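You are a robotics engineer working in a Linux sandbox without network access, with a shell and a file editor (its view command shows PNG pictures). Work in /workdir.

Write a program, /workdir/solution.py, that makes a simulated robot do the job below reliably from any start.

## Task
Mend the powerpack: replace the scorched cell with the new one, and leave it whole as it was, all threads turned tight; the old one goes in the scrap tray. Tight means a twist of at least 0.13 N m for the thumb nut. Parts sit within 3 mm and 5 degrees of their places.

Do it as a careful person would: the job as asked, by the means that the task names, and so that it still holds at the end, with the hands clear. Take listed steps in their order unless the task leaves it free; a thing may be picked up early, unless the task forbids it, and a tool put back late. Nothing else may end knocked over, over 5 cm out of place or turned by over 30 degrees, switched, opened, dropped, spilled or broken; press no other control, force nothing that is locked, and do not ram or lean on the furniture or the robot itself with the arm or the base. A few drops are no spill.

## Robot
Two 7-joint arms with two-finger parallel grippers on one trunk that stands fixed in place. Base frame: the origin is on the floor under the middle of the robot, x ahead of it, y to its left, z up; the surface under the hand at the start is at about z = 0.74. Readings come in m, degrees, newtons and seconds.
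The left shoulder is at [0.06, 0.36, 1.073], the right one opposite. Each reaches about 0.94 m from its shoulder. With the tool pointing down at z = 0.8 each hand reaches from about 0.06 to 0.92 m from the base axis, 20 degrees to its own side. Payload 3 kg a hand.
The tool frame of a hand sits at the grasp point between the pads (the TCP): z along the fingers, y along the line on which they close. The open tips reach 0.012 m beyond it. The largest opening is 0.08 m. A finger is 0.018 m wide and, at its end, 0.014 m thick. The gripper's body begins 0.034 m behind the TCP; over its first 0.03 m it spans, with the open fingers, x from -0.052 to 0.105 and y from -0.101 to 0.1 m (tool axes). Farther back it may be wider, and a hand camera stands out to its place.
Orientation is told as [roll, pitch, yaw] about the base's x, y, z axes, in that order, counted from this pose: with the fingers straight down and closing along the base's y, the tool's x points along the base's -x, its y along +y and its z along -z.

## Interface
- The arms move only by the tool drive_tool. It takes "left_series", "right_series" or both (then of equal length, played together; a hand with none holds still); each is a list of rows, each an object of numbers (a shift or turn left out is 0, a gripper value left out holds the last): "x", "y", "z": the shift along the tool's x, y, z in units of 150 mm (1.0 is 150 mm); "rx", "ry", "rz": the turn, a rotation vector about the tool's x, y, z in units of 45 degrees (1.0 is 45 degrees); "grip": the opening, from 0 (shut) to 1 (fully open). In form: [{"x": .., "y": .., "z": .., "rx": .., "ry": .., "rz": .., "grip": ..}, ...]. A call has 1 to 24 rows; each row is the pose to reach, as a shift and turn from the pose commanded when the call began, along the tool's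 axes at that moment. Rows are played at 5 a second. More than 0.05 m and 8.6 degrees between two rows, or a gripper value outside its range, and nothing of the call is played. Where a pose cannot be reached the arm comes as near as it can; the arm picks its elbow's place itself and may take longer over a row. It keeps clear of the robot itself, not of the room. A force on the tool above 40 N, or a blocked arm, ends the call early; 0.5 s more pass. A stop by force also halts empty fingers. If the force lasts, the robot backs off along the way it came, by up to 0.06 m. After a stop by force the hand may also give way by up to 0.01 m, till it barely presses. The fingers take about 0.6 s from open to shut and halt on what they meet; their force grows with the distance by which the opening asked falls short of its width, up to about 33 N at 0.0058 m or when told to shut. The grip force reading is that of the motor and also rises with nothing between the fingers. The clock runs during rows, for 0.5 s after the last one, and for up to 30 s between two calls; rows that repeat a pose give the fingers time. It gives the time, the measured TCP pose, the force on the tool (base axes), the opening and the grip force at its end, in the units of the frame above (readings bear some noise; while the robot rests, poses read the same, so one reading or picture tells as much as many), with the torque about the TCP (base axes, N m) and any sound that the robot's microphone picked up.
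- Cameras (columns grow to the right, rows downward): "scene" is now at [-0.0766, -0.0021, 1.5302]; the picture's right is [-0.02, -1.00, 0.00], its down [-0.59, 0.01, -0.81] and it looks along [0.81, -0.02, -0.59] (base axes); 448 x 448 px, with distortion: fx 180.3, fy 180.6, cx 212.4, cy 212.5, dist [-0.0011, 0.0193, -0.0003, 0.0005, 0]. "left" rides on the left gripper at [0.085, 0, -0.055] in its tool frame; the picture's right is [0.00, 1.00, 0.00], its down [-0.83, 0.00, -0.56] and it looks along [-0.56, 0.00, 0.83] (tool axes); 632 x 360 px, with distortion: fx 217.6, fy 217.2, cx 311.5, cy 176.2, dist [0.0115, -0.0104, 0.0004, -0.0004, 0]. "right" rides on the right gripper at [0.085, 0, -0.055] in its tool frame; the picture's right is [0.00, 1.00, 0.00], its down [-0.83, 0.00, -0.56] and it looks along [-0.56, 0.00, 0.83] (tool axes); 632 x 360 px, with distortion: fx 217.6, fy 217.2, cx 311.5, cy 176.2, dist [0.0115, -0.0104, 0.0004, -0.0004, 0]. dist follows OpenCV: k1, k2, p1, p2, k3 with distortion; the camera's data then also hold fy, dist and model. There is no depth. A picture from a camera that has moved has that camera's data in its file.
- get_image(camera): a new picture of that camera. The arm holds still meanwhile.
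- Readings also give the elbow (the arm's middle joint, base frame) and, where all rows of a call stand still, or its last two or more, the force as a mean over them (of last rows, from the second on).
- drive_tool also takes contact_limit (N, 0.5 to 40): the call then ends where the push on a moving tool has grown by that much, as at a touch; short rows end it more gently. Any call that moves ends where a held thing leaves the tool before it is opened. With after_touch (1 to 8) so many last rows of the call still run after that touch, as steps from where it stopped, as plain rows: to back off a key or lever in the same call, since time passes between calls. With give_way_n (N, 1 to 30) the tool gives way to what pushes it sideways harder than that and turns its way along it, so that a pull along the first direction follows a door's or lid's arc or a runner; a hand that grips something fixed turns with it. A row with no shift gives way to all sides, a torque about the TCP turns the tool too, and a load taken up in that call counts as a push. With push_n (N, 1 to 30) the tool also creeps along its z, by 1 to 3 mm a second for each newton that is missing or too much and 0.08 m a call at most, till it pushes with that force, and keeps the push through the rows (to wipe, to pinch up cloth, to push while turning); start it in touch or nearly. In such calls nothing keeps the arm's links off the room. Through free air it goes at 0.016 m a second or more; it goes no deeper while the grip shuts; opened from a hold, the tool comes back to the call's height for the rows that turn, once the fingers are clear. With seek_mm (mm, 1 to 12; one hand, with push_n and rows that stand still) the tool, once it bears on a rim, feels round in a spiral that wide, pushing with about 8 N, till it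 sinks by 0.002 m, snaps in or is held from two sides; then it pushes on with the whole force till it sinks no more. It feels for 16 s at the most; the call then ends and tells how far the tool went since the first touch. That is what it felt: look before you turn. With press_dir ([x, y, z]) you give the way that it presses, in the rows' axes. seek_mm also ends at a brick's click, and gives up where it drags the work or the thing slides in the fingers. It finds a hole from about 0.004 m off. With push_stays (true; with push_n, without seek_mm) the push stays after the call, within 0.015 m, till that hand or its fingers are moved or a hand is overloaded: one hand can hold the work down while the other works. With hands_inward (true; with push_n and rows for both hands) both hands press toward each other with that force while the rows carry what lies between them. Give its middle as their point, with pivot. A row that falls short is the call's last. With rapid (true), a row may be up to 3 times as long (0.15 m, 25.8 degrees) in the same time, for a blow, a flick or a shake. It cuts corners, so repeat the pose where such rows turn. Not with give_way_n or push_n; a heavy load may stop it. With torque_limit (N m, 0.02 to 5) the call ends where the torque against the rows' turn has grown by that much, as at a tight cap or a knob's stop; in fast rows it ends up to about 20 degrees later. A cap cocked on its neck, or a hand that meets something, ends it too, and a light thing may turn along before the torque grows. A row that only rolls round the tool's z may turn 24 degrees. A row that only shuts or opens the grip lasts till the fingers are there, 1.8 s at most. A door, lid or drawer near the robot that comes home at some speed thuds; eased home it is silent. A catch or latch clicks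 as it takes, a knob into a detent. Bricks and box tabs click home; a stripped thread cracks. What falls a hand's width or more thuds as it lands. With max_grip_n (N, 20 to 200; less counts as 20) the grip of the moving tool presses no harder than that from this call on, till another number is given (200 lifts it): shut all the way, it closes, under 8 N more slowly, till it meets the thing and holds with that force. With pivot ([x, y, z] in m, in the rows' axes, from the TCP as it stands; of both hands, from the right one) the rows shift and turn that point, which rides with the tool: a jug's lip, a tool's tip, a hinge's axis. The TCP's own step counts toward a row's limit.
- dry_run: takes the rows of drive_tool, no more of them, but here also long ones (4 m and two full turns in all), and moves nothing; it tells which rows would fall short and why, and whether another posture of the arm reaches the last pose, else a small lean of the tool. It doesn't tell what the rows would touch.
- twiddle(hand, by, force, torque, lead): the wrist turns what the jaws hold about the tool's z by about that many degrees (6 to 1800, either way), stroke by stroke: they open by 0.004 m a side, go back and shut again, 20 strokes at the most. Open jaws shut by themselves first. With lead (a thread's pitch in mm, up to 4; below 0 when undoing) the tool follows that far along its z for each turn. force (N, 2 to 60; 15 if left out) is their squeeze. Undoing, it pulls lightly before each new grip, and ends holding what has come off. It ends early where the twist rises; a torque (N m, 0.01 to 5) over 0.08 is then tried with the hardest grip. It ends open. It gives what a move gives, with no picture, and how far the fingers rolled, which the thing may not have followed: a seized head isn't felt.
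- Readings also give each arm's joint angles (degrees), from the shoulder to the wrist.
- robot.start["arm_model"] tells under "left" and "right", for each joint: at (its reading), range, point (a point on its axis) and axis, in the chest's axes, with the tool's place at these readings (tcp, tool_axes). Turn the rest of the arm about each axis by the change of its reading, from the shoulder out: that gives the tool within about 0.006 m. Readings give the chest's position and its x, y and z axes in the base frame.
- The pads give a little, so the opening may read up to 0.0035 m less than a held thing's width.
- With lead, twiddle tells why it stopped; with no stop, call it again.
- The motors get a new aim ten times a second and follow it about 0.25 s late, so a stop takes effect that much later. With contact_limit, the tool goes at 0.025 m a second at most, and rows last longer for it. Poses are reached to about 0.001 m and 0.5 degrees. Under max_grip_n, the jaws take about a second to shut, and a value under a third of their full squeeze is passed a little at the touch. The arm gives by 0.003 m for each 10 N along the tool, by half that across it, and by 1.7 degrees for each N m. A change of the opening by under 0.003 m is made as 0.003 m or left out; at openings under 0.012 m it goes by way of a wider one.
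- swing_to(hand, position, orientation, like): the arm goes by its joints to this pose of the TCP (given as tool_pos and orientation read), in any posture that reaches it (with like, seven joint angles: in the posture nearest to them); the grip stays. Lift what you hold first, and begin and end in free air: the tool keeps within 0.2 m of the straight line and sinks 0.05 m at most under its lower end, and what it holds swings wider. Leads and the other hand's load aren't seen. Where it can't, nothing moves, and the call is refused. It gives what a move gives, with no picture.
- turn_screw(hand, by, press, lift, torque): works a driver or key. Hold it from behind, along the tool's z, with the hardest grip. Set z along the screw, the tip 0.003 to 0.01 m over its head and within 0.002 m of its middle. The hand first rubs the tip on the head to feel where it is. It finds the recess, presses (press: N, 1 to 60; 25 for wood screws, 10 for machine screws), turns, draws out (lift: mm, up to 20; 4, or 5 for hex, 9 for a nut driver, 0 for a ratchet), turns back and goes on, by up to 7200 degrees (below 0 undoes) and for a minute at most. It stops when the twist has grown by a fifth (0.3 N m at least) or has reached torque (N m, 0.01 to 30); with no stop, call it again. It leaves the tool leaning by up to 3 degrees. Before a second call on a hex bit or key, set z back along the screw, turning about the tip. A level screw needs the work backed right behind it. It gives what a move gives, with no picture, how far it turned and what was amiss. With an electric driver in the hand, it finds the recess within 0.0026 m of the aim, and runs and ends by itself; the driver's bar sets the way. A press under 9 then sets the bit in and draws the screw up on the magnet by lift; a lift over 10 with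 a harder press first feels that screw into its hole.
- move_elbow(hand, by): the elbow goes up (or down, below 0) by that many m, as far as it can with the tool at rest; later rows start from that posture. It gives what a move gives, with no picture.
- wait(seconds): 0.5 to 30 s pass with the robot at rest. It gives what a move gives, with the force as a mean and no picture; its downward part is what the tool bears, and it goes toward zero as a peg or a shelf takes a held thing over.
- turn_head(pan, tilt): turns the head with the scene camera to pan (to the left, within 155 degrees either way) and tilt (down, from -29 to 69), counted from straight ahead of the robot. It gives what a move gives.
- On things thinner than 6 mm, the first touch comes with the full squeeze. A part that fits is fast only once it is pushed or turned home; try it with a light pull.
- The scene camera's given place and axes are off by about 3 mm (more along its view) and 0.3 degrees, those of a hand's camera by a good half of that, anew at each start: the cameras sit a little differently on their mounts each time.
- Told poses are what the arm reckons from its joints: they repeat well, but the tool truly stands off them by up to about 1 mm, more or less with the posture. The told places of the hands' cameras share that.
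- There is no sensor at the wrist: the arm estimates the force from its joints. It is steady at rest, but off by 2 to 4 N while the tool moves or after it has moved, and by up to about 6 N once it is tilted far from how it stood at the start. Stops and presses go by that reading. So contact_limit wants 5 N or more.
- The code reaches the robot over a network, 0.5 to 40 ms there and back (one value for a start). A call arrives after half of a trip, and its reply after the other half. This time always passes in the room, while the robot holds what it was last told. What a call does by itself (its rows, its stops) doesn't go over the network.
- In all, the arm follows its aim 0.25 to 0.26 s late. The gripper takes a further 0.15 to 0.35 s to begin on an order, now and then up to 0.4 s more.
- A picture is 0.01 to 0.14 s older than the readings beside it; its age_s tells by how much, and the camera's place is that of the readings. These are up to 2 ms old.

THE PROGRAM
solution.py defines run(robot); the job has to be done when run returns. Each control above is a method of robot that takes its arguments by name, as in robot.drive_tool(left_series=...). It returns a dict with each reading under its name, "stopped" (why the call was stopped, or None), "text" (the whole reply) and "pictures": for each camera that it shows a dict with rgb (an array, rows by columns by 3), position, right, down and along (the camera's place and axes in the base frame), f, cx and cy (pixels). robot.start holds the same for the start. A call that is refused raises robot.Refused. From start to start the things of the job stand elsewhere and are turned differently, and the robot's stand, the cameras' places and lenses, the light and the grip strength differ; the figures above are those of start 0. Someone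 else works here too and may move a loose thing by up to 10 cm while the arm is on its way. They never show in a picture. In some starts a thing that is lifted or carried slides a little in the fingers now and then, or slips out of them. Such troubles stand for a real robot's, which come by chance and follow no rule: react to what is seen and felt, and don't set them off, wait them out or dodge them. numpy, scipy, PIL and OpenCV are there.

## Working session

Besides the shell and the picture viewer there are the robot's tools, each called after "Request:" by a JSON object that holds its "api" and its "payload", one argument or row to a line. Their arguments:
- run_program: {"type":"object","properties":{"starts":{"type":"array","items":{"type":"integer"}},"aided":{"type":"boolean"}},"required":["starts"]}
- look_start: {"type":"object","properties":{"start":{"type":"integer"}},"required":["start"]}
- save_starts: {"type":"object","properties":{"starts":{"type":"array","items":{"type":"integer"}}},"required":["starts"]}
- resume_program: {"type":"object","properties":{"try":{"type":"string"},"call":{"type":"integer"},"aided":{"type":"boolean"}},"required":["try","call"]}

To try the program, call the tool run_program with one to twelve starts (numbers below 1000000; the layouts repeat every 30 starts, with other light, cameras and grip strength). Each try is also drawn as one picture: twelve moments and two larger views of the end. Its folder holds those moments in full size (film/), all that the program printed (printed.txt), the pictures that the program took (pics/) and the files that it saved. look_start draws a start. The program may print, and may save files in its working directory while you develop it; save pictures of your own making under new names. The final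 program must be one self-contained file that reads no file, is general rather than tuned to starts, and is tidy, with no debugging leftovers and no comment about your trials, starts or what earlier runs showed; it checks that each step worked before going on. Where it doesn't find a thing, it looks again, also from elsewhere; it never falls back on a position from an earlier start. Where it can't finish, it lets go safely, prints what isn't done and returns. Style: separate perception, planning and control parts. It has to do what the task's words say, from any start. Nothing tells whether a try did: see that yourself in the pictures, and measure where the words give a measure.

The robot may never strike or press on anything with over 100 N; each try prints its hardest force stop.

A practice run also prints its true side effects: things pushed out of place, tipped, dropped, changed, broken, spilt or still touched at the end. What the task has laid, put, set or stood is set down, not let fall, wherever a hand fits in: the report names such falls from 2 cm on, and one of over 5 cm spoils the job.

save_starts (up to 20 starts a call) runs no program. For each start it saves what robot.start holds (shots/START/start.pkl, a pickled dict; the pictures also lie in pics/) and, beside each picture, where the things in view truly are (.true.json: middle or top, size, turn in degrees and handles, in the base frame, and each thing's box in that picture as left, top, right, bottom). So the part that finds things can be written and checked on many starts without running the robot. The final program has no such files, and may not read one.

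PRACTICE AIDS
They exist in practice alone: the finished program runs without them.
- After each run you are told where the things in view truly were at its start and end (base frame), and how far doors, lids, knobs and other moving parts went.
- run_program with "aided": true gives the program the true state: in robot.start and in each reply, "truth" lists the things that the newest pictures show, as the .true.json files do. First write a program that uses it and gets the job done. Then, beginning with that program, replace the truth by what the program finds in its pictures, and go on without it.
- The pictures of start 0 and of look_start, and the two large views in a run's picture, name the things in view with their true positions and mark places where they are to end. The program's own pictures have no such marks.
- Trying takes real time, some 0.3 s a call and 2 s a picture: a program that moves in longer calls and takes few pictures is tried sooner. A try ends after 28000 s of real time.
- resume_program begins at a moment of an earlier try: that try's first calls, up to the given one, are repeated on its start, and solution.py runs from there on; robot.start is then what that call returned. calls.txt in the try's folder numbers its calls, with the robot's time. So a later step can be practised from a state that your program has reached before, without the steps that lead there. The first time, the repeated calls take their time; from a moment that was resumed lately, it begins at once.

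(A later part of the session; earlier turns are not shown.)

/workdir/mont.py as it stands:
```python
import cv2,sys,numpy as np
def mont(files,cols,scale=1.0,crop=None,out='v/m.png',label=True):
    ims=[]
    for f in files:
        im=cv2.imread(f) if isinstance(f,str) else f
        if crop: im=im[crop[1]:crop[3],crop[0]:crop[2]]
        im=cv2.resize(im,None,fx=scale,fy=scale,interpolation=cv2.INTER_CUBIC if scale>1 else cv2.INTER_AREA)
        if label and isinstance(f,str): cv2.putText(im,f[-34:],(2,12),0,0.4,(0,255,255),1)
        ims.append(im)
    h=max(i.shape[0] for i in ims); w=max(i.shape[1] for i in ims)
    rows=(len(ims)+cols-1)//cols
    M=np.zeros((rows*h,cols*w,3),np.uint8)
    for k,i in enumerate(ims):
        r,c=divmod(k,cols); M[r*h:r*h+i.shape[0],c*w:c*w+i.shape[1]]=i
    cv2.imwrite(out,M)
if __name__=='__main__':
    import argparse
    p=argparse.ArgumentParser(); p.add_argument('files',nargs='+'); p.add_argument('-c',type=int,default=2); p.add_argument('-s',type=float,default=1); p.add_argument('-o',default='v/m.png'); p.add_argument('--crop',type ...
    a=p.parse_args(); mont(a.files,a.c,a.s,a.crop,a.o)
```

Request:
{"api": "run_program", "payload": {
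  "starts": [0,2,3,5,7,8,9,12,14,19,25,28],
  "aided": true
}}

```text
start 0: the program ran to its end; ended at 26 s after 21 calls; force stops 0; side effects: none; picture: runs/018_start0/film.png
truly, at the start (base frame, m): cell frame middle [0.613, -0.095, 0.81], turned -90.0 degrees; contact lid middle [0.613, -0.095, 0.822], turned -90.0 degrees; new cell middle [0.534, -0.098, 0.773], turned 146.0 degrees; thumb nut middle [0.613, -0.032, 0.836], turned -90.0 degrees; thumb nut middle [0.613, -0.158, 0.836], turned -90.0 degrees; scrap tray top [0.528, 0.032, 0.744], turned 3.0 degrees; grey keycap middle [0.696, 0.142, 0.745], turned -97.0 degrees; orange keycap middle [0.644, 0.142, 0.745], turned -90.0 degrees; orange keycap middle [0.696, 0.19, 0.745], turned -97.0 degrees; grey keycap middle [0.644, 0.19, 0.745], turned -90.0 degrees; cell stand middle [0.613, 0.055, 0.751], turned -90.0 degrees; teal keycap middle [0.696, 0.238, 0.745], turned -83.0 degrees; black knob middle [0.775, 0.205, 0.748], turned -90.0 degrees; teal keycap middle [0.644, 0.238, 0.745], turned -83.0 degrees; swab tube middle [0.52, -0.344, 0.785], turned -90.0 degrees; lens fluid bottle middle [0.53, -0.397, 0.774], turned -90.0 degrees
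truly, at the end (base frame, m): cell frame middle [0.613, -0.095, 0.81], turned -90.0 degrees; contact lid middle [0.613, -0.095, 0.822], turned -90.0 degrees; battery cell middle [0.613, -0.061, 0.781], turned -90.0 degrees; new cell middle [0.534, -0.098, 0.773], turned 146.0 degrees; thumb nut middle [0.613, -0.032, 0.836], turned -90.0 degrees; thumb nut middle [0.613, -0.158, 0.836], turned -90.0 degrees; scrap tray top [0.528, 0.032, 0.744], turned 3.0 degrees; scrap tray middle [0.528, 0.032, 0.752], turned 3.0 degrees; cell stand middle [0.613, 0.055, 0.751], turned -90.0 degrees; orange keycap middle [0.644, 0.142, 0.745], turned -90.0 degrees; powerpack base middle [0.613, -0.095, 0.79], turned -90.0 degrees; grey keycap middle [0.644, 0.19, 0.745], turned -90.0 degrees; grey keycap middle [0.696, 0.142, 0.745], turned -97.0 degrees; orange keycap middle [0.696, 0.19, 0.745], turned -97.0 degrees; teal keycap middle [0.644, 0.238, 0.745], turned -83.0 degrees; teal keycap middle [0.696, 0.238, 0.745], turned -83.0 degrees
s1 7.8 [-0.8  0.  -0.1] [17.6, -18.0, 17.5, 138.9, 6.2, 58.4, 31.0] [90.0, -250.0]
s2 9.9 [-0.3 -0.2 -0.6] [29.8, 18.8, 29.5, 98.0, -10.0, 66.0, 62.1] [60.0, -290.0]
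s3 12.7 [ 0.  -0.3 -0.2] [9.2, 30.2, 17.0, 78.9, -8.9, 72.2, 26.8] [100.0, -250.0]
c0 14.3 [ 0.2 -0.6  0.3] [9.7, 30.6, 15.7, 103.0, -10.7, 47.8, 30.5] [120.0, -260.0]
c90 17.4 [-0.1  0.   0.2] [-5.1, 25.9, 33.9, 110.9, -19.1, 48.9, -50.9] [180.0, -180.0]
c180 20.6 [-0.1  0.   0. ] [-22.0, 27.9, 51.0, 120.9, -31.2, 45.1, -131.5] [270.0, -90.0]
c180h 21.8 [ 0.   0.  -0.1] [-24.9, 24.2, 55.2, 114.2, -24.9, 54.0, -137.0] [270.0, -90.0]
cell 25.0 [ 0.4  0.  -0.1] [-6.4, 20.1, 37.0, 126.5, -19.4, 38.5, -45.9] [180.0, -190.0]
tray 26.4 [-0.5  0.1 -0.1] [8.3, 30.2, 35.6, 110.0, -23.6, 47.1, -33.4] [170.0, -190.0]

start 2: the program ran to its end; ended at 24 s after 19 calls; force stops 0; side effects: none; picture: runs/018_start2/film.png
truly, at the start (base frame, m): cell frame middle [0.613, -0.045, 0.81], turned -90.0 degrees; contact lid middle [0.613, -0.045, 0.822], turned -90.0 degrees; new cell middle [0.729, 0.021, 0.773], turned 128.0 degrees; thumb nut middle [0.613, 0.018, 0.836], turned -90.0 degrees; thumb nut middle [0.613, -0.108, 0.836], turned -90.0 degrees; scrap tray top [0.635, -0.195, 0.744], turned -90.0 degrees; orange keycap middle [0.644, 0.192, 0.745], turned -90.0 degrees; grey keycap middle [0.696, 0.192, 0.745], turned -97.0 degrees; grey keycap middle [0.644, 0.24, 0.745], turned -90.0 degrees; orange keycap middle [0.696, 0.24, 0.745], turned -97.0 degrees; cell stand middle [0.613, 0.105, 0.751], turned -90.0 degrees; teal keycap middle [0.644, 0.288, 0.745], turned -83.0 degrees; teal keycap middle [0.696, 0.288, 0.745], turned -83.0 degrees; black knob middle [0.775, 0.255, 0.748], turned -90.0 degrees; swab tube middle [0.52, -0.294, 0.785], turned -90.0 degrees; lens fluid bottle middle [0.53, -0.347, 0.774], turned -90.0 degrees
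truly, at the end (base frame, m): cell frame middle [0.613, -0.045, 0.81], turned -90.0 degrees; contact lid middle [0.613, -0.045, 0.822], turned -90.0 degrees; new cell middle [0.729, 0.021, 0.773], turned 128.0 degrees; thumb nut middle [0.613, 0.018, 0.836], turned -90.0 degrees; thumb nut middle [0.613, -0.108, 0.836], turned -90.0 degrees; scrap tray top [0.635, -0.195, 0.744], turned -90.0 degrees; scrap tray middle [0.635, -0.195, 0.752], turned -90.0 degrees; powerpack base middle [0.613, -0.045, 0.79], turned -90.0 degrees; swab tube middle [0.52, -0.294, 0.785], turned -90.0 degrees; lens fluid bottle middle [0.53, -0.347, 0.774], turned -90.0 degrees; cleaning caddy middle [0.533, -0.372, 0.752], turned -90.0 degrees; red lens brush middle [0.43, -0.312, 0.788], turned -90.0 degrees; putty pot middle [0.525, -0.417, 0.769], turned -90.0 degrees; air blower middle [0.435, -0.377, 0.798], turned -90.0 degrees; cell stand middle [0.613, 0.105, 0.751], turned -90.0 degrees; powerpack leaflet middle [0.922, -0.027, 0.873], turned -86.0 degrees
s1 7.2 [-0.7  0.1  0. ] [19.4, -17.8, 15.7, 138.9, 5.5, 58.4, 31.5] [90.0, -250.0]
s2 9.4 [-0.1  0.1  0. ] [31.4, 18.5, 27.7, 97.8, -9.4, 66.0, 61.8] [60.0, -290.0]
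s3 11.9 [ 0.6 -0.5  0.2] [14.3, 35.0, 16.5, 71.1, -9.6, 75.2, 30.4] [90.0, -250.0]
c0 13.4 [-0.3  0.   0.4] [14.5, 34.1, 15.3, 97.1, -11.1, 50.3, 34.5] [120.0, -270.0]
c90 16.5 [0.2 0.6 0.1] [0.0, 30.1, 33.9, 104.9, -21.1, 51.4, -46.3] [180.0, -180.0]
c180 19.6 [ 0.   0.7 -0.1] [-14.9, 32.0, 49.5, 115.0, -32.9, 48.1, -126.7] [270.0, -100.0]
c180h 20.8 [-0.2  0.   0.9] [-17.2, 28.5, 53.3, 108.4, -27.3, 56.9, -131.8] [270.0, -90.0]
tray 23.9 [ 0.4 -0.1  0.4] [-13.7, 26.3, 33.0, 114.5, -19.8, 44.8, -59.3] [190.0, -170.0]

start 3: the program ran to its end; ended at 25 s after 21 calls; force stops 0; side effects: none; picture: runs/018_start3/film.png
truly, at the start (base frame, m): cell frame middle [0.513, 0.055, 0.81], turned -90.0 degrees; contact lid middle [0.513, 0.055, 0.822], turned -90.0 degrees; new cell middle [0.463, 0.266, 0.773], turned 59.0 degrees; thumb nut middle [0.513, 0.118, 0.836], turned -90.0 degrees; thumb nut middle [0.513, -0.008, 0.836], turned -90.0 degrees; scrap tray top [0.468, -0.091, 0.744], turned 11.0 degrees; swab tube middle [0.42, -0.194, 0.785], turned -90.0 degrees; teal keycap middle [0.543, 0.388, 0.745], turned -83.0 degrees; scrap tray middle [0.468, -0.091, 0.752], turned 11.0 degrees; grey keycap middle [0.543, 0.34, 0.745], turned -90.0 degrees; teal keycap middle [0.596, 0.388, 0.745], turned -83.0 degrees; orange keycap middle [0.596, 0.34, 0.745], turned -97.0 degrees; orange keycap middle [0.543, 0.292, 0.745], turned -90.0 degrees; lens fluid bottle middle [0.43, -0.247, 0.774], turned -90.0 degrees; grey keycap middle [0.596, 0.292, 0.745], turned -97.0 degrees; cleaning caddy middle [0.433, -0.272, 0.752], turned -90.0 degrees
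truly, at the end (base frame, m): cell frame middle [0.513, 0.055, 0.81], turned -90.0 degrees; contact lid middle [0.513, 0.055, 0.822], turned -90.0 degrees; new cell middle [0.463, 0.266, 0.773], turned 59.0 degrees; thumb nut middle [0.513, 0.118, 0.836], turned -90.0 degrees; thumb nut middle [0.513, -0.008, 0.836], turned -90.0 degrees; scrap tray top [0.468, -0.091, 0.744], turned 11.0 degrees; scrap tray middle [0.468, -0.091, 0.752], turned 11.0 degrees; swab tube middle [0.42, -0.194, 0.785], turned -90.0 degrees; powerpack base middle [0.513, 0.055, 0.79], turned -90.0 degrees; lens fluid bottle middle [0.43, -0.247, 0.774], turned -90.0 degrees; red lens brush middle [0.33, -0.212, 0.788], turned -90.0 degrees; cleaning caddy middle [0.433, -0.272, 0.752], turned -90.0 degrees; air blower middle [0.335, -0.277, 0.798], turned -90.0 degrees; putty pot middle [0.425, -0.317, 0.769], turned -90.0 degrees; cell stand middle [0.513, 0.205, 0.751], turned -90.0 degrees; screen spray middle [0.34, -0.344, 0.795], turned -90.0 degrees
s1 6.0 [-0.2 -0.4  0.4] [24.0, -17.5, 11.3, 138.9, 3.9, 58.2, 32.6] [90.0, -250.0]
s2 8.2 [ 0.2  0.4 -0.5] [35.2, 18.0, 23.3, 97.9, -7.7, 65.7, 60.6] [60.0, -290.0]
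s3 10.0 [ 0.4 -0.4 -0.3] [23.9, 27.3, 16.4, 83.3, -7.8, 70.6, 41.1] [80.0, -270.0]
c0 11.6 [ 0.5 -0.6 -0.3] [25.7, 29.7, 15.4, 104.5, -10.3, 47.1, 46.1] [80.0, -280.0]
c90 14.8 [ 0.  -0.3 -0.1] [13.2, 25.9, 32.2, 110.5, -18.3, 48.4, -34.8] [170.0, -190.0]
c180 18.0 [ 0.7 -0.1 -0.7] [-0.7, 28.1, 47.8, 118.9, -29.8, 45.3, -114.6] [250.0, -110.0]
c180h 19.2 [ 0.1 -0.4  0.1] [-4.6, 23.8, 52.1, 113.2, -23.2, 54.0, -120.9] [250.0, -110.0]
cell 22.5 [ 0.2  0.1 -1. ] [41.4, 54.3, 26.2, 66.8, -23.5, 64.1, -21.6] [150.0, -200.0]
tray 24.9 [-0.1 -0.3  0.3] [1.4, 9.3, 33.3, 137.2, -8.9, 35.3, -48.3] [170.0, -190.0]

start 5: the program ran to its end; ended at 24 s after 21 calls; force stops 0; side effects: none; picture: runs/018_start5/film.png
truly, at the start (base frame, m): cell frame middle [0.563, 0.055, 0.81], turned -90.0 degrees; contact lid middle [0.563, 0.055, 0.822], turned -90.0 degrees; battery cell middle [0.563, 0.089, 0.781], turned -90.0 degrees; battery cell middle [0.563, 0.066, 0.781], turned -90.0 degrees; new cell middle [0.466, -0.009, 0.773], turned 30.0 degrees; battery cell middle [0.563, 0.021, 0.781], turned -90.0 degrees; thumb nut middle [0.563, 0.118, 0.836], turned -90.0 degrees; thumb nut middle [0.563, -0.008, 0.836], turned -90.0 degrees; scorched cell middle [0.563, 0.044, 0.781], turned -90.0 degrees; scrap tray top [0.597, -0.095, 0.744], turned 168.0 degrees; swab tube middle [0.47, -0.194, 0.785], turned -90.0 degrees; lens fluid bottle middle [0.48, -0.247, 0.774], turned -90.0 degrees; red lens brush middle [0.38, -0.212, 0.788], turned -90.0 degrees; putty pot middle [0.475, -0.317, 0.769], turned -90.0 degrees; cleaning caddy middle [0.483, -0.272, 0.752], turned -90.0 degrees; air blower middle [0.385, -0.277, 0.798], turned -90.0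 degrees
truly, at the end (base frame, m): cell frame middle [0.563, 0.055, 0.81], turned -90.0 degrees; contact lid middle [0.563, 0.055, 0.822], turned -90.0 degrees; battery cell middle [0.563, 0.089, 0.781], turned -90.0 degrees; battery cell middle [0.563, 0.066, 0.781], turned -90.0 degrees; new cell middle [0.466, -0.009, 0.773], turned 30.0 degrees; battery cell middle [0.563, 0.021, 0.781], turned -90.0 degrees; thumb nut middle [0.563, 0.118, 0.836], turned -90.0 degrees; thumb nut middle [0.563, -0.008, 0.836], turned -90.0 degrees; scorched cell middle [0.563, 0.044, 0.781], turned -90.0 degrees; scrap tray top [0.597, -0.095, 0.744], turned 168.0 degrees; scrap tray middle [0.597, -0.095, 0.752], turned 168.0 degrees; powerpack base middle [0.563, 0.055, 0.79], turned -90.0 degrees; swab tube middle [0.47, -0.194, 0.785], turned -90.0 degrees; lens fluid bottle middle [0.48, -0.247, 0.774], turned -90.0 degrees; cleaning caddy middle [0.483, -0.272, 0.752], turned -90.0 degrees; red lens brush middle [0.38, -0.212, 0.788], turned -90.0 degrees
s1 6.0 [0.2 0.5 0.2] [19.3, -17.7, 15.8, 138.7, 5.5, 58.4, 31.5] [90.0, -250.0]
s2 8.2 [ 0.3  0.3 -0.1] [31.3, 18.6, 27.8, 97.8, -9.4, 66.0, 61.8] [60.0, -290.0]
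s3 10.2 [ 0.4 -0.2 -0.5] [21.8, 37.2, 19.1, 68.2, -11.7, 76.6, 40.0] [80.0, -260.0]
c0 11.8 [ 0.  -0.3  0. ] [22.0, 36.4, 17.9, 93.8, -13.4, 51.9, 45.0] [110.0, -270.0]
c90 15.0 [ 0.4 -0.7 -0.4] [8.6, 33.8, 36.3, 100.5, -24.3, 53.7, -35.1] [170.0, -190.0]
c180 18.1 [0.5 0.2 0.4] [-5.5, 37.4, 52.4, 110.0, -38.1, 51.7, -113.8] [260.0, -110.0]
c180h 19.3 [ 0.3  0.  -0.2] [-7.8, 34.2, 56.2, 103.6, -32.5, 60.1, -119.2] [250.0, -100.0]
cell 22.5 [ 0.  -0.3 -0.1] [1.6, 20.9, 40.6, 126.7, -21.5, 39.1, -32.7] [160.0, -200.0]
tray 24.3 [ 0.3 -0.3 -0.3] [-6.8, 28.1, 36.6, 113.5, -23.0, 45.7, -47.0] [180.0, -180.0]

start 7: the program ran to its end; ended at 23 s after 19 calls; force stops 0; side effects: none; picture: runs/018_start7/film.png
truly, at the start (base frame, m): cell frame middle [0.613, 0.005, 0.81], turned -90.0 degrees; contact lid middle [0.613, 0.005, 0.822], turned -90.0 degrees; battery cell middle [0.613, 0.039, 0.781], turned -90.0 degrees; battery cell middle [0.613, 0.016, 0.781], turned -90.0 degrees; new cell middle [0.723, 0.049, 0.773], turned -110.0 degrees; battery cell middle [0.613, -0.029, 0.781], turned -90.0 degrees; thumb nut middle [0.613, 0.068, 0.836], turned -90.0 degrees; thumb nut middle [0.613, -0.058, 0.836], turned -90.0 degrees; scorched cell middle [0.613, -0.006, 0.781], turned -90.0 degrees; scrap tray top [0.635, -0.145, 0.744], turned -90.0 degrees; swab tube middle [0.52, -0.244, 0.785], turned -90.0 degrees; lens fluid bottle middle [0.53, -0.297, 0.774], turned -90.0 degrees; scrap tray middle [0.635, -0.145, 0.752], turned -90.0 degrees; cleaning caddy middle [0.533, -0.322, 0.752], turned -90.0 degrees; red lens brush middle [0.43, -0.262, 0.788], turned -90.0 degrees; putty pot middle [0.525, -0.367, 0.769], turned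 -90.0 degrees
truly, at the end (base frame, m): cell frame middle [0.613, 0.005, 0.81], turned -90.0 degrees; contact lid middle [0.613, 0.005, 0.822], turned -90.0 degrees; battery cell middle [0.613, 0.039, 0.781], turned -90.0 degrees; battery cell middle [0.613, 0.016, 0.781], turned -90.0 degrees; new cell middle [0.723, 0.049, 0.773], turned -110.0 degrees; battery cell middle [0.613, -0.029, 0.781], turned -90.0 degrees; thumb nut middle [0.613, 0.068, 0.836], turned -90.0 degrees; thumb nut middle [0.613, -0.058, 0.836], turned -90.0 degrees; scorched cell middle [0.613, -0.006, 0.781], turned -90.0 degrees; scrap tray top [0.635, -0.145, 0.744], turned -90.0 degrees; scrap tray middle [0.635, -0.145, 0.752], turned -90.0 degrees; powerpack base middle [0.613, 0.005, 0.79], turned -90.0 degrees; swab tube middle [0.52, -0.244, 0.785], turned -90.0 degrees; lens fluid bottle middle [0.53, -0.297, 0.774], turned -90.0 degrees; cleaning caddy middle [0.533, -0.322, 0.752], turned -90.0 degrees; red lens brush middle [0.43, -0.262, 0.788], turned -90.0 degrees
s1 6.6 [-0.5  0.1  0.6] [19.9, -17.8, 15.3, 138.9, 5.3, 58.3, 31.7] [90.0, -250.0]
s2 8.8 [ 0.2  0.4 -0.3] [31.8, 18.5, 27.3, 97.8, -9.3, 65.9, 61.7] [60.0, -290.0]
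s3 11.1 [ 0.1 -0.7 -0.6] [19.0, 41.2, 16.9, 61.0, -11.2, 79.2, 33.9] [90.0, -250.0]
c0 12.6 [-0.6  0.2  0.6] [18.4, 38.4, 15.9, 89.9, -12.3, 53.3, 38.4] [110.0, -270.0]
c90 15.8 [0.1 0.1 0.4] [4.9, 34.9, 34.2, 97.8, -23.4, 54.8, -42.0] [180.0, -180.0]
c180 18.9 [ 0.6 -0.3 -0.1] [-10.2, 37.9, 50.9, 108.1, -36.9, 52.2, -121.3] [260.0, -100.0]
c180h 20.0 [0.3 0.3 0.5] [-11.6, 34.9, 54.1, 101.2, -32.0, 60.8, -126.0] [260.0, -90.0]
tray 23.1 [0.2 0.2 0.6] [-9.4, 29.3, 33.8, 110.5, -21.8, 46.7, -53.6] [190.0, -170.0]

start 8: the program ran to its end; ended at 25 s after 21 calls; force stops 0; side effects: none; picture: runs/018_start8/film.png
truly, at the start (base frame, m): contact lid middle [0.563, 0.055, 0.822], turned -90.0 degrees; battery cell middle [0.563, 0.089, 0.781], turned -90.0 degrees; battery cell middle [0.563, 0.066, 0.781], turned -90.0 degrees; new cell middle [0.62, 0.14, 0.773], turned -51.0 degrees; battery cell middle [0.563, 0.021, 0.781], turned -90.0 degrees; thumb nut middle [0.563, 0.118, 0.836], turned -90.0 degrees; thumb nut middle [0.563, -0.008, 0.836], turned -90.0 degrees; scorched cell middle [0.563, 0.044, 0.781], turned -90.0 degrees; scrap tray top [0.593, -0.102, 0.744], turned 178.0 degrees; swab tube middle [0.47, -0.194, 0.785], turned -90.0 degrees; scrap tray middle [0.593, -0.102, 0.752], turned 178.0 degrees; lens fluid bottle middle [0.48, -0.247, 0.774], turned -90.0 degrees; cleaning caddy middle [0.483, -0.272, 0.752], turned -90.0 degrees; powerpack base middle [0.563, 0.055, 0.79], turned -90.0 degrees; red lens brush middle [0.38, -0.212, 0.788], turned -90.0 degrees; cell stand middle [0.563, 0.205, 0.751], turned -90.0 degrees
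truly, at the end (base frame, m): cell frame middle [0.563, 0.055, 0.81], turned -90.0 degrees; contact lid middle [0.563, 0.055, 0.822], turned -90.0 degrees; battery cell middle [0.563, 0.089, 0.781], turned -90.0 degrees; battery cell middle [0.563, 0.066, 0.781], turned -90.0 degrees; new cell middle [0.62, 0.14, 0.773], turned -51.0 degrees; battery cell middle [0.563, 0.021, 0.781], turned -90.0 degrees; thumb nut middle [0.563, 0.118, 0.836], turned -90.0 degrees; thumb nut middle [0.563, -0.008, 0.836], turned -90.0 degrees; scorched cell middle [0.563, 0.044, 0.781], turned -90.0 degrees; scrap tray top [0.593, -0.102, 0.744], turned 178.0 degrees; scrap tray middle [0.593, -0.102, 0.752], turned 178.0 degrees; powerpack base middle [0.563, 0.055, 0.79], turned -90.0 degrees; swab tube middle [0.47, -0.194, 0.785], turned -90.0 degrees; lens fluid bottle middle [0.48, -0.247, 0.774], turned -90.0 degrees; cleaning caddy middle [0.483, -0.272, 0.752], turned -90.0 degrees; red lens brush middle [0.38, -0.212, 0.788], turned -90.0 degrees
s1 6.0 [-0.3 -0.6  0.4] [23.2, -17.6, 12.0, 138.9, 4.2, 58.3, 32.5] [90.0, -250.0]
s2 8.3 [-0.4  0.1  0. ] [34.5, 18.0, 24.1, 98.0, -8.0, 65.8, 60.9] [60.0, -290.0]
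s3 10.4 [-0.3 -0.5  0.3] [23.8, 36.6, 15.9, 68.5, -9.7, 76.3, 39.1] [80.0, -260.0]
c0 11.9 [-0.4 -0.1 -0.6] [24.5, 36.0, 15.0, 93.9, -11.2, 51.6, 43.7] [110.0, -270.0]
c90 15.1 [-0.2  0.   0.1] [12.4, 32.3, 31.8, 100.8, -21.0, 52.8, -36.9] [170.0, -190.0]
c180 18.3 [ 0.4 -0.1  0.2] [-2.4, 35.1, 48.6, 110.2, -34.1, 50.3, -116.3] [260.0, -100.0]
c180h 19.4 [ 0.  -0.2  0.4] [-4.6, 31.7, 51.9, 104.0, -28.9, 58.8, -121.3] [260.0, -100.0]
cell 22.6 [-0.7 -0.2 -0.4] [26.2, 54.9, 26.7, 65.9, -23.9, 64.5, -36.6] [170.0, -180.0]
tray 24.6 [ 0.  -0.2  0. ] [-2.8, 25.4, 31.6, 115.4, -18.6, 44.1, -50.0] [180.0, -180.0]

start 9: the program ran to its end; ended at 24 s after 21 calls; force stops 0; side effects: none; picture: runs/018_start9/film.png
truly, at the start (base frame, m): cell frame middle [0.513, 0.005, 0.81], turned -90.0 degrees; contact lid middle [0.513, 0.005, 0.822], turned -90.0 degrees; new cell middle [0.6, 0.039, 0.773], turned -91.0 degrees; thumb nut middle [0.513, 0.068, 0.836], turned -90.0 degrees; thumb nut middle [0.513, -0.058, 0.836], turned -90.0 degrees; scrap tray top [0.611, -0.068, 0.744], turned -157.0 degrees; orange keycap middle [0.544, 0.242, 0.745], turned -90.0 degrees; grey keycap middle [0.543, 0.29, 0.745], turned -90.0 degrees; grey keycap middle [0.596, 0.242, 0.745], turned -97.0 degrees; swab tube middle [0.42, -0.244, 0.785], turned -90.0 degrees; orange keycap middle [0.596, 0.29, 0.745], turned -97.0 degrees; teal keycap middle [0.543, 0.338, 0.745], turned -83.0 degrees; cell stand middle [0.513, 0.155, 0.751], turned -90.0 degrees; teal keycap middle [0.596, 0.338, 0.745], turned -83.0 degrees; scrap tray middle [0.611, -0.068, 0.752], turned -157.0 degrees; black knob middle [0.675, 0.305, 0.748], turned -90.0 degrees
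truly, at the end (base frame, m): cell frame middle [0.513, 0.005, 0.81], turned -90.0 degrees; contact lid middle [0.513, 0.005, 0.822], turned -90.0 degrees; battery cell middle [0.513, 0.039, 0.781], turned -90.0 degrees; battery cell middle [0.513, 0.016, 0.781], turned -90.0 degrees; new cell middle [0.6, 0.039, 0.773], turned -91.0 degrees; battery cell middle [0.513, -0.029, 0.781], turned -90.0 degrees; thumb nut middle [0.513, 0.068, 0.836], turned -90.0 degrees; thumb nut middle [0.513, -0.058, 0.836], turned -90.0 degrees; scorched cell middle [0.513, -0.006, 0.781], turned -90.0 degrees; scrap tray top [0.611, -0.068, 0.744], turned -157.0 degrees; scrap tray middle [0.611, -0.068, 0.752], turned -157.0 degrees; powerpack base middle [0.513, 0.005, 0.79], turned -90.0 degrees; powerpack leaflet middle [0.864, 0.033, 0.873], turned -78.0 degrees; cell stand middle [0.513, 0.155, 0.751], turned -90.0 degrees; swab tube middle [0.42, -0.244, 0.785], turned -90.0 degrees; grey keycap middle [0.596, 0.242, 0.745], turned -97.0 degrees
s1 6.1 [-0.2  0.1  0.1] [20.8, -17.7, 14.4, 138.9, 5.0, 58.3, 31.8] [90.0, -250.0]
s2 8.4 [-0.2 -0.6 -0.5] [32.5, 18.2, 26.4, 98.1, -8.8, 65.8, 61.3] [60.0, -290.0]
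s3 10.5 [ 0.1 -0.3 -0.5] [17.9, 21.5, 18.3, 92.2, -7.2, 67.5, 37.6] [80.0, -270.0]
c0 12.0 [-0.4 -0.1  0.4] [20.0, 25.1, 17.1, 112.1, -10.3, 44.2, 42.9] [80.0, -280.0]
c90 15.2 [ 0.3 -0.5 -0.4] [7.2, 20.7, 33.6, 118.2, -15.9, 45.3, -39.8] [170.0, -190.0]
c180 18.3 [ 0.5  0.7 -0.1] [-8.6, 22.8, 50.5, 126.4, -26.4, 41.9, -120.3] [250.0, -110.0]
c180h 19.4 [-0.4 -0.3  0.2] [-13.6, 17.4, 55.7, 120.9, -18.4, 50.7, -127.4] [250.0, -100.0]
cell 22.6 [ 0.1 -0.2  0. ] [14.6, 38.9, 27.5, 94.4, -21.7, 52.2, -39.4] [200.0, -190.0]
tray 23.9 [0.1 0.1 0.1] [3.7, 29.7, 28.1, 107.7, -18.7, 47.2, -48.4] [180.0, -180.0]

start 12: the program ran to its end; ended at 25 s after 21 calls; force stops 0; side effects: none; picture: runs/018_start12/film.png
truly, at the start (base frame, m): cell frame middle [0.563, -0.045, 0.81], turned -90.0 degrees; contact lid middle [0.563, -0.045, 0.822], turned -90.0 degrees; battery cell middle [0.563, -0.011, 0.781], turned -90.0 degrees; battery cell middle [0.563, -0.034, 0.781], turned -90.0 degrees; new cell middle [0.555, 0.188, 0.773], turned 158.0 degrees; battery cell middle [0.563, -0.079, 0.781], turned -90.0 degrees; thumb nut middle [0.563, 0.018, 0.836], turned -90.0 degrees; thumb nut middle [0.563, -0.108, 0.836], turned -90.0 degrees; scorched cell middle [0.563, -0.056, 0.781], turned -90.0 degrees; scrap tray top [0.656, -0.09, 0.744], turned -8.0 degrees; swab tube middle [0.47, -0.294, 0.785], turned -90.0 degrees; red lens brush middle [0.38, -0.312, 0.788], turned -90.0 degrees; lens fluid bottle middle [0.48, -0.347, 0.774], turned -90.0 degrees; air blower middle [0.385, -0.377, 0.798], turned -90.0 degrees; cleaning caddy middle [0.483, -0.372, 0.752], turned -90.0 degrees; putty pot middle [0.475, -0.417, 0.769], turned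 -90.0 degrees
truly, at the end (base frame, m): cell frame middle [0.563, -0.045, 0.81], turned -90.0 degrees; contact lid middle [0.563, -0.045, 0.822], turned -90.0 degrees; battery cell middle [0.563, -0.011, 0.781], turned -90.0 degrees; battery cell middle [0.563, -0.034, 0.781], turned -90.0 degrees; new cell middle [0.555, 0.188, 0.773], turned 158.0 degrees; battery cell middle [0.563, -0.079, 0.781], turned -90.0 degrees; thumb nut middle [0.563, 0.018, 0.836], turned -90.0 degrees; thumb nut middle [0.563, -0.108, 0.836], turned -90.0 degrees; scorched cell middle [0.563, -0.056, 0.781], turned -90.0 degrees; scrap tray top [0.656, -0.09, 0.744], turned -8.0 degrees; scrap tray middle [0.656, -0.09, 0.752], turned -8.0 degrees; powerpack base middle [0.563, -0.045, 0.79], turned -90.0 degrees; cell stand middle [0.563, 0.105, 0.751], turned -90.0 degrees; powerpack leaflet middle [0.943, -0.021, 0.873], turned -84.0 degrees; grey keycap middle [0.646, 0.192, 0.745], turned -97.0 degrees; orange keycap middle [0.594, 0.192, 0.745], turned -90.0 degrees
s1 5.9 [-0.6  0.7  0. ] [15.7, -18.1, 19.3, 138.8, 6.8, 58.6, 30.5] [130.0, -250.0]
s2 8.0 [ 0.1  0.1 -0.1] [28.3, 19.1, 31.3, 97.8, -10.8, 66.2, 62.6] [60.0, -290.0]
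s3 10.5 [ 0.4 -0.3 -0.3] [10.6, 25.5, 20.9, 86.8, -9.4, 69.5, 32.9] [90.0, -260.0]
c0 12.0 [-0.3 -0.5 -0.2] [12.1, 27.6, 19.1, 108.5, -12.2, 45.8, 37.7] [90.0, -270.0]
c90 15.1 [-0.5 -0.2 -0.2] [-3.1, 23.8, 37.9, 115.3, -19.8, 47.5, -43.8] [170.0, -190.0]
c180 18.2 [ 0.  -0.2  0.1] [-19.6, 26.9, 55.0, 124.2, -32.1, 44.5, -123.8] [260.0, -100.0]
c180h 19.4 [ 0.  -0.2  0.4] [-24.0, 22.5, 60.5, 118.2, -24.8, 53.2, -130.1] [260.0, -100.0]
cell 22.5 [-0.5  0.4 -0.5] [29.2, 53.2, 30.0, 70.5, -26.8, 63.1, -29.0] [160.0, -190.0]
tray 24.8 [-0.5 -0.   0. ] [-1.7, 35.5, 31.6, 100.0, -23.2, 51.0, -50.2] [210.0, -180.0]

start 14: the program ran to its end; ended at 25 s after 21 calls; force stops 0; side effects: none; picture: runs/018_start14/film.png
truly, at the start (base frame, m): cell frame middle [0.563, -0.045, 0.81], turned -90.0 degrees; contact lid middle [0.563, -0.045, 0.822], turned -90.0 degrees; new cell middle [0.666, -0.006, 0.773], turned 140.0 degrees; thumb nut middle [0.563, 0.018, 0.836], turned -90.0 degrees; thumb nut middle [0.563, -0.108, 0.836], turned -90.0 degrees; scrap tray top [0.48, -0.031, 0.744], turned -173.0 degrees; swab tube middle [0.47, -0.294, 0.785], turned -90.0 degrees; lens fluid bottle middle [0.48, -0.347, 0.774], turned -90.0 degrees; putty pot middle [0.475, -0.417, 0.769], turned -90.0 degrees; cleaning caddy middle [0.483, -0.372, 0.752], turned -90.0 degrees; red lens brush middle [0.38, -0.312, 0.788], turned -90.0 degrees; air blower middle [0.385, -0.377, 0.798], turned -90.0 degrees; screen spray middle [0.39, -0.444, 0.795], turned -90.0 degrees; grey keycap middle [0.646, 0.192, 0.745], turned -97.0 degrees; orange keycap middle [0.646, 0.24, 0.745], turned -97.0 degrees; orange keycap middle [0.594, 0.192, 0.745], turned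 -90.0 degrees
truly, at the end (base frame, m): contact lid middle [0.563, -0.045, 0.822], turned -90.0 degrees; battery cell middle [0.563, -0.011, 0.781], turned -90.0 degrees; battery cell middle [0.563, -0.034, 0.781], turned -90.0 degrees; new cell middle [0.666, -0.006, 0.773], turned 140.0 degrees; battery cell middle [0.563, -0.079, 0.781], turned -90.0 degrees; thumb nut middle [0.563, 0.018, 0.836], turned -90.0 degrees; thumb nut middle [0.563, -0.108, 0.836], turned -90.0 degrees; scorched cell middle [0.563, -0.056, 0.781], turned -90.0 degrees; scrap tray top [0.48, -0.031, 0.744], turned -173.0 degrees; scrap tray middle [0.48, -0.031, 0.752], turned -173.0 degrees; powerpack base middle [0.563, -0.045, 0.79], turned -90.0 degrees; cell stand middle [0.563, 0.105, 0.751], turned -90.0 degrees; orange keycap middle [0.594, 0.192, 0.745], turned -90.0 degrees; swab tube middle [0.47, -0.294, 0.785], turned -90.0 degrees; grey keycap middle [0.646, 0.192, 0.745], turned -97.0 degrees; grey keycap middle [0.594, 0.24, 0.745], turned -90.0 degrees
s1 6.8 [-0.8 -0.6  0.2] [12.5, -18.6, 22.1, 138.9, 8.0, 58.7, 29.4] [130.0, -250.0]
s2 8.9 [-0.2  0.4 -0.2] [25.8, 19.7, 34.3, 97.7, -12.0, 66.4, 63.4] [60.0, -290.0]
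s3 11.4 [ 0.1 -1.2  0.3] [8.3, 25.8, 23.7, 86.8, -10.7, 69.7, 33.6] [90.0, -260.0]
c0 12.9 [-0.1 -0.6  0.3] [8.2, 28.3, 23.4, 108.4, -15.1, 46.2, 39.5] [90.0, -270.0]
c90 16.1 [-0.6 -0.6  0.7] [-7.0, 24.9, 42.1, 115.4, -22.7, 47.7, -42.0] [170.0, -190.0]
c180 19.2 [-0.3 -0.6  0.8] [-23.1, 29.2, 58.8, 124.1, -35.8, 45.7, -121.2] [260.0, -100.0]
c180h 20.3 [-1.  -0.2  0.5] [-27.8, 25.2, 64.9, 118.2, -28.5, 54.1, -127.3] [260.0, -100.0]
cell 23.4 [-0.1 -0.2  0.3] [6.4, 45.5, 32.7, 85.5, -27.5, 57.2, -43.4] [190.0, -180.0]
tray 25.2 [-0.3 -0.5 -0.2] [-3.7, 19.5, 43.4, 127.4, -21.1, 40.1, -35.4] [160.0, -200.0]

start 19: the program ran to its end; ended at 22 s after 19 calls; force stops 0; side effects: none; picture: runs/018_start19/film.png
truly, at the start (base frame, m): cell frame middle [0.563, 0.105, 0.81], turned -90.0 degrees; contact lid middle [0.563, 0.105, 0.822], turned -90.0 degrees; new cell middle [0.662, 0.259, 0.773], turned -54.0 degrees; thumb nut middle [0.563, 0.168, 0.836], turned -90.0 degrees; thumb nut middle [0.563, 0.042, 0.836], turned -90.0 degrees; scrap tray top [0.542, -0.041, 0.744], turned -66.0 degrees; cell stand middle [0.563, 0.255, 0.751], turned -90.0 degrees; orange keycap middle [0.594, 0.342, 0.745], turned -90.0 degrees; grey keycap middle [0.594, 0.39, 0.745], turned -90.0 degrees; swab tube middle [0.47, -0.144, 0.785], turned -90.0 degrees; grey keycap middle [0.646, 0.342, 0.745], turned -97.0 degrees; teal keycap middle [0.594, 0.438, 0.745], turned -83.0 degrees; orange keycap middle [0.646, 0.39, 0.745], turned -97.0 degrees; lens fluid bottle middle [0.48, -0.197, 0.774], turned -90.0 degrees; cleaning caddy middle [0.483, -0.222, 0.752], turned -90.0 degrees; scrap tray middle [0.542, -0.041, 0.752], turned -66.0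 degrees
truly, at the end (base frame, m): cell frame middle [0.563, 0.105, 0.81], turned -90.0 degrees; contact lid middle [0.563, 0.105, 0.822], turned -90.0 degrees; new cell middle [0.662, 0.259, 0.773], turned -54.0 degrees; thumb nut middle [0.563, 0.168, 0.836], turned -90.0 degrees; thumb nut middle [0.563, 0.042, 0.836], turned -90.0 degrees; scrap tray top [0.542, -0.041, 0.744], turned -66.0 degrees; scrap tray middle [0.542, -0.041, 0.752], turned -66.0 degrees; swab tube middle [0.47, -0.144, 0.785], turned -90.0 degrees; powerpack base middle [0.563, 0.105, 0.79], turned -90.0 degrees; lens fluid bottle middle [0.48, -0.197, 0.774], turned -90.0 degrees; red lens brush middle [0.38, -0.162, 0.788], turned -90.0 degrees; cleaning caddy middle [0.483, -0.222, 0.752], turned -90.0 degrees; putty pot middle [0.475, -0.267, 0.769], turned -90.0 degrees; air blower middle [0.385, -0.227, 0.798], turned -90.0 degrees; cell stand middle [0.563, 0.255, 0.751], turned -90.0 degrees; powerpack leaflet middle [0.819, 0.13, 0.873], turned -91.0 degrees
s1 6.2 [-0.6 -0.3  0. ] [22.7, -17.6, 12.5, 138.9, 4.4, 58.3, 32.3] [90.0, -250.0]
s2 8.5 [-0.3 -0.2 -0.1] [34.1, 18.0, 24.6, 98.0, -8.1, 65.8, 60.9] [60.0, -290.0]
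s3 10.4 [ 0.5 -0.9  0.3] [28.8, 46.0, 16.5, 52.6, -11.8, 82.8, 42.0] [80.0, -260.0]
c0 11.9 [-0.4  0.4  0. ] [28.0, 41.9, 15.9, 84.0, -12.8, 55.9, 47.2] [80.0, -270.0]
c90 15.1 [ 0.2 -0.1  0.3] [17.2, 38.5, 32.3, 91.1, -23.5, 57.3, -33.4] [170.0, -190.0]
c180 18.2 [-0.4  0.2  0. ] [3.4, 41.4, 48.9, 101.5, -37.5, 54.9, -112.2] [280.0, -110.0]
c180h 19.4 [-0.5 -0.2  0.3] [2.1, 38.3, 51.6, 95.0, -33.0, 63.1, -116.9] [250.0, -100.0]
tray 22.5 [-0.3 -0.2  0.8] [-0.9, 24.8, 37.1, 118.2, -21.3, 43.3, -40.7] [170.0, -190.0]

start 25: the program ran to its end; ended at 25 s after 21 calls; force stops 0; side effects: none; picture: runs/018_start25/film.png
truly, at the start (base frame, m): cell frame middle [0.613, 0.005, 0.81], turned -90.0 degrees; contact lid middle [0.613, 0.005, 0.822], turned -90.0 degrees; battery cell middle [0.613, 0.039, 0.781], turned -90.0 degrees; battery cell middle [0.613, 0.017, 0.781], turned -90.0 degrees; new cell middle [0.517, 0.173, 0.773], turned 72.0 degrees; battery cell middle [0.613, -0.029, 0.781], turned -90.0 degrees; thumb nut middle [0.613, 0.068, 0.836], turned -90.0 degrees; thumb nut middle [0.613, -0.058, 0.836], turned -90.0 degrees; scorched cell middle [0.613, -0.006, 0.781], turned -90.0 degrees; scrap tray top [0.524, 0.006, 0.744], turned 11.0 degrees; grey keycap middle [0.643, 0.29, 0.745], turned -90.0 degrees; teal keycap middle [0.643, 0.338, 0.745], turned -83.0 degrees; orange keycap middle [0.644, 0.242, 0.745], turned -90.0 degrees; orange keycap middle [0.696, 0.29, 0.745], turned -97.0 degrees; teal keycap middle [0.696, 0.338, 0.745], turned -83.0 degrees; grey keycap middle [0.696, 0.242, 0.745], turned -97.0 degrees
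truly, at the end (base frame, m): cell frame middle [0.613, 0.005, 0.81], turned -90.0 degrees; contact lid middle [0.613, 0.005, 0.822], turned -90.0 degrees; battery cell middle [0.613, 0.039, 0.781], turned -90.0 degrees; battery cell middle [0.613, 0.017, 0.781], turned -90.0 degrees; new cell middle [0.517, 0.173, 0.773], turned 72.0 degrees; battery cell middle [0.613, -0.029, 0.781], turned -90.0 degrees; thumb nut middle [0.613, 0.068, 0.836], turned -90.0 degrees; thumb nut middle [0.613, -0.058, 0.836], turned -90.0 degrees; scorched cell middle [0.613, -0.006, 0.781], turned -90.0 degrees; scrap tray top [0.524, 0.006, 0.744], turned 11.0 degrees; scrap tray middle [0.524, 0.006, 0.752], turned 11.0 degrees; powerpack base middle [0.613, 0.005, 0.79], turned -90.0 degrees; cell stand middle [0.613, 0.155, 0.751], turned -90.0 degrees; orange keycap middle [0.644, 0.242, 0.745], turned -90.0 degrees; swab tube middle [0.52, -0.244, 0.785], turned -90.0 degrees; grey keycap middle [0.696, 0.242, 0.745], turned -97.0 degrees
s1 6.2 [-0.6 -0.2  0.1] [19.8, -17.8, 15.3, 138.9, 5.4, 58.4, 31.4] [90.0, -250.0]
s2 8.4 [ 0.  -0.3 -1.2] [31.7, 18.4, 27.4, 98.1, -9.3, 65.8, 61.5] [60.0, -290.0]
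s3 10.9 [-0.2 -0.9 -0.3] [18.9, 41.2, 16.9, 61.0, -11.2, 79.3, 33.8] [90.0, -250.0]
c0 12.4 [-0.4 -0.5  0.3] [18.3, 38.3, 16.0, 90.0, -12.3, 53.3, 38.1] [110.0, -270.0]
c90 15.5 [-0.2 -0.8 -0.7] [4.6, 34.7, 34.4, 98.3, -23.4, 54.1, -41.7] [180.0, -180.0]
c180 18.7 [ 0.2 -0.2  0.2] [-10.1, 37.8, 50.8, 108.1, -37.2, 52.4, -120.9] [260.0, -100.0]
c180h 19.8 [-0.1 -0.2 -0.3] [-11.5, 34.8, 54.0, 101.4, -32.3, 60.7, -125.7] [260.0, -90.0]
cell 22.9 [-0.3 -0.5 -0.8] [26.1, 46.2, 31.8, 84.1, -27.0, 57.2, -25.3] [170.0, -200.0]
tray 24.6 [-0.3 -0.3 -0.1] [4.9, 27.1, 36.5, 114.9, -22.7, 44.9, -35.4] [170.0, -190.0]

start 28: the program ran to its end; ended at 25 s after 21 calls; force stops 0; side effects: none; picture: runs/018_start28/film.png
truly, at the start (base frame, m): cell frame middle [0.513, -0.045, 0.81], turned -90.0 degrees; contact lid middle [0.513, -0.045, 0.822], turned -90.0 degrees; new cell middle [0.624, 0.092, 0.773], turned 33.0 degrees; thumb nut middle [0.513, 0.018, 0.836], turned -90.0 degrees; thumb nut middle [0.513, -0.108, 0.836], turned -90.0 degrees; scrap tray top [0.513, -0.192, 0.744], turned 62.0 degrees; orange keycap middle [0.544, 0.192, 0.745], turned -90.0 degrees; grey keycap middle [0.544, 0.24, 0.745], turned -90.0 degrees; cell stand middle [0.513, 0.105, 0.751], turned -90.0 degrees; teal keycap middle [0.544, 0.288, 0.745], turned -83.0 degrees; grey keycap middle [0.596, 0.192, 0.745], turned -97.0 degrees; orange keycap middle [0.596, 0.24, 0.745], turned -97.0 degrees; teal keycap middle [0.596, 0.288, 0.745], turned -83.0 degrees; black knob middle [0.675, 0.255, 0.748], turned -90.0 degrees; swab tube middle [0.42, -0.294, 0.785], turned -90.0 degrees; keypad base middle [0.545, 0.44, 0.755], turned -90.0 degrees
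truly, at the end (base frame, m): cell frame middle [0.513, -0.045, 0.81], turned -90.0 degrees; contact lid middle [0.513, -0.045, 0.822], turned -90.0 degrees; new cell middle [0.624, 0.092, 0.773], turned 33.0 degrees; thumb nut middle [0.513, 0.018, 0.836], turned -90.0 degrees; thumb nut middle [0.513, -0.108, 0.836], turned -90.0 degrees; scrap tray top [0.513, -0.192, 0.744], turned 62.0 degrees; scrap tray middle [0.513, -0.192, 0.752], turned 62.0 degrees; powerpack base middle [0.513, -0.045, 0.79], turned -90.0 degrees; swab tube middle [0.42, -0.294, 0.785], turned -90.0 degrees; lens fluid bottle middle [0.43, -0.347, 0.774], turned -90.0 degrees; cleaning caddy middle [0.433, -0.372, 0.752], turned -90.0 degrees; red lens brush middle [0.33, -0.312, 0.788], turned -90.0 degrees; putty pot middle [0.425, -0.417, 0.769], turned -90.0 degrees; air blower middle [0.335, -0.377, 0.798], turned -90.0 degrees; cell stand middle [0.513, 0.105, 0.751], turned -90.0 degrees; screen spray middle [0.34, -0.444, 0.795], turned -90.0 degrees
s1 6.3 [-0.2 -0.2  0.2] [15.9, -18.1, 19.0, 138.9, 6.8, 58.4, 30.4] [130.0, -250.0]
s2 8.4 [-0.2  0.4 -0.4] [28.6, 19.1, 31.0, 97.8, -10.7, 66.1, 62.5] [60.0, -290.0]
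s3 10.7 [-0.4  0.  -0.1] [10.4, 16.8, 21.6, 99.3, -6.7, 65.2, 33.9] [90.0, -270.0]
c0 12.2 [-0.5  0.1  0.4] [12.9, 21.3, 19.9, 118.6, -10.8, 41.8, 39.7] [90.0, -280.0]
c90 15.3 [ 0.2 -0.3  0.4] [-2.1, 16.4, 38.2, 124.8, -14.8, 42.9, -44.1] [170.0, -190.0]
c180 18.4 [-0.2 -0.2  0. ] [-16.6, 16.8, 53.3, 133.7, -21.9, 38.0, -127.0] [260.0, -100.0]
c180h 19.6 [-0.1 -0.1 -0.2] [-22.3, 10.2, 59.0, 127.9, -11.6, 47.3, -135.8] [260.0, -100.0]
cell 22.7 [-0.6 -0.1 -0.7] [20.5, 48.2, 26.8, 78.3, -23.2, 58.7, -38.4] [170.0, -180.0]
tray 24.8 [-0.1  0.2  0. ] [-10.5, 7.7, 32.5, 139.2, -7.0, 34.3, -62.3] [180.0, -180.0]
```

```bash
cd /workdir; ls runs; ls runs/*_start19 runs/*_start19/pics; cat runs/*_start19/pics/000_right.json
```

```text
002_start1
004_start1
005_start1
006_start1
007_start1
008_start1
009_start1
010_start1
011_start1
012_start1
013_start1
014_start1
015_start1
016_start1
017_start1
018_start0
018_start12
018_start14
018_start19
018_start2
018_start25
018_start28
018_start3
018_start5
018_start7
018_start8
018_start9
runs/018_start19:
calls.txt
film
film.png
log.json
pics
printed.txt
solution.py

runs/018_start19/pics:
000_left.json
000_left.png
000_right.json
000_right.png
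000_scene.json
000_scene.png
006_right.json
006_right.png
008_right.json
008_right.png
010_right.json
010_right.png
013_right.json
013_right.png
015_right.json
015_right.png
018_right.json
018_right.png
020_right.json
020_right.png
022_right.json
022_right.png
{"position": [0.5584, -0.1545, 1.1091], "right": [-0.0002, 1.0, 0.0007], "down": [0.8276, -0.0002, 0.5612], "along": [0.5612, 0.0007, -0.8276], "f": 217.6, "cx": 311.5, "cy": 176.2, "fy": 217.2, "dist": [0.0115, -0.0104, 0.0004, -0.0004, 0], "model": "radial", "age_s": 0.051}
```

```bash
cd /workdir; python3 mont.py $(ls runs/018_start14/pics/0[0-9][0-9]_right.png | tail -9) -c 3 -s 0.9 -o v/a.png
```

```text
(no output)
```

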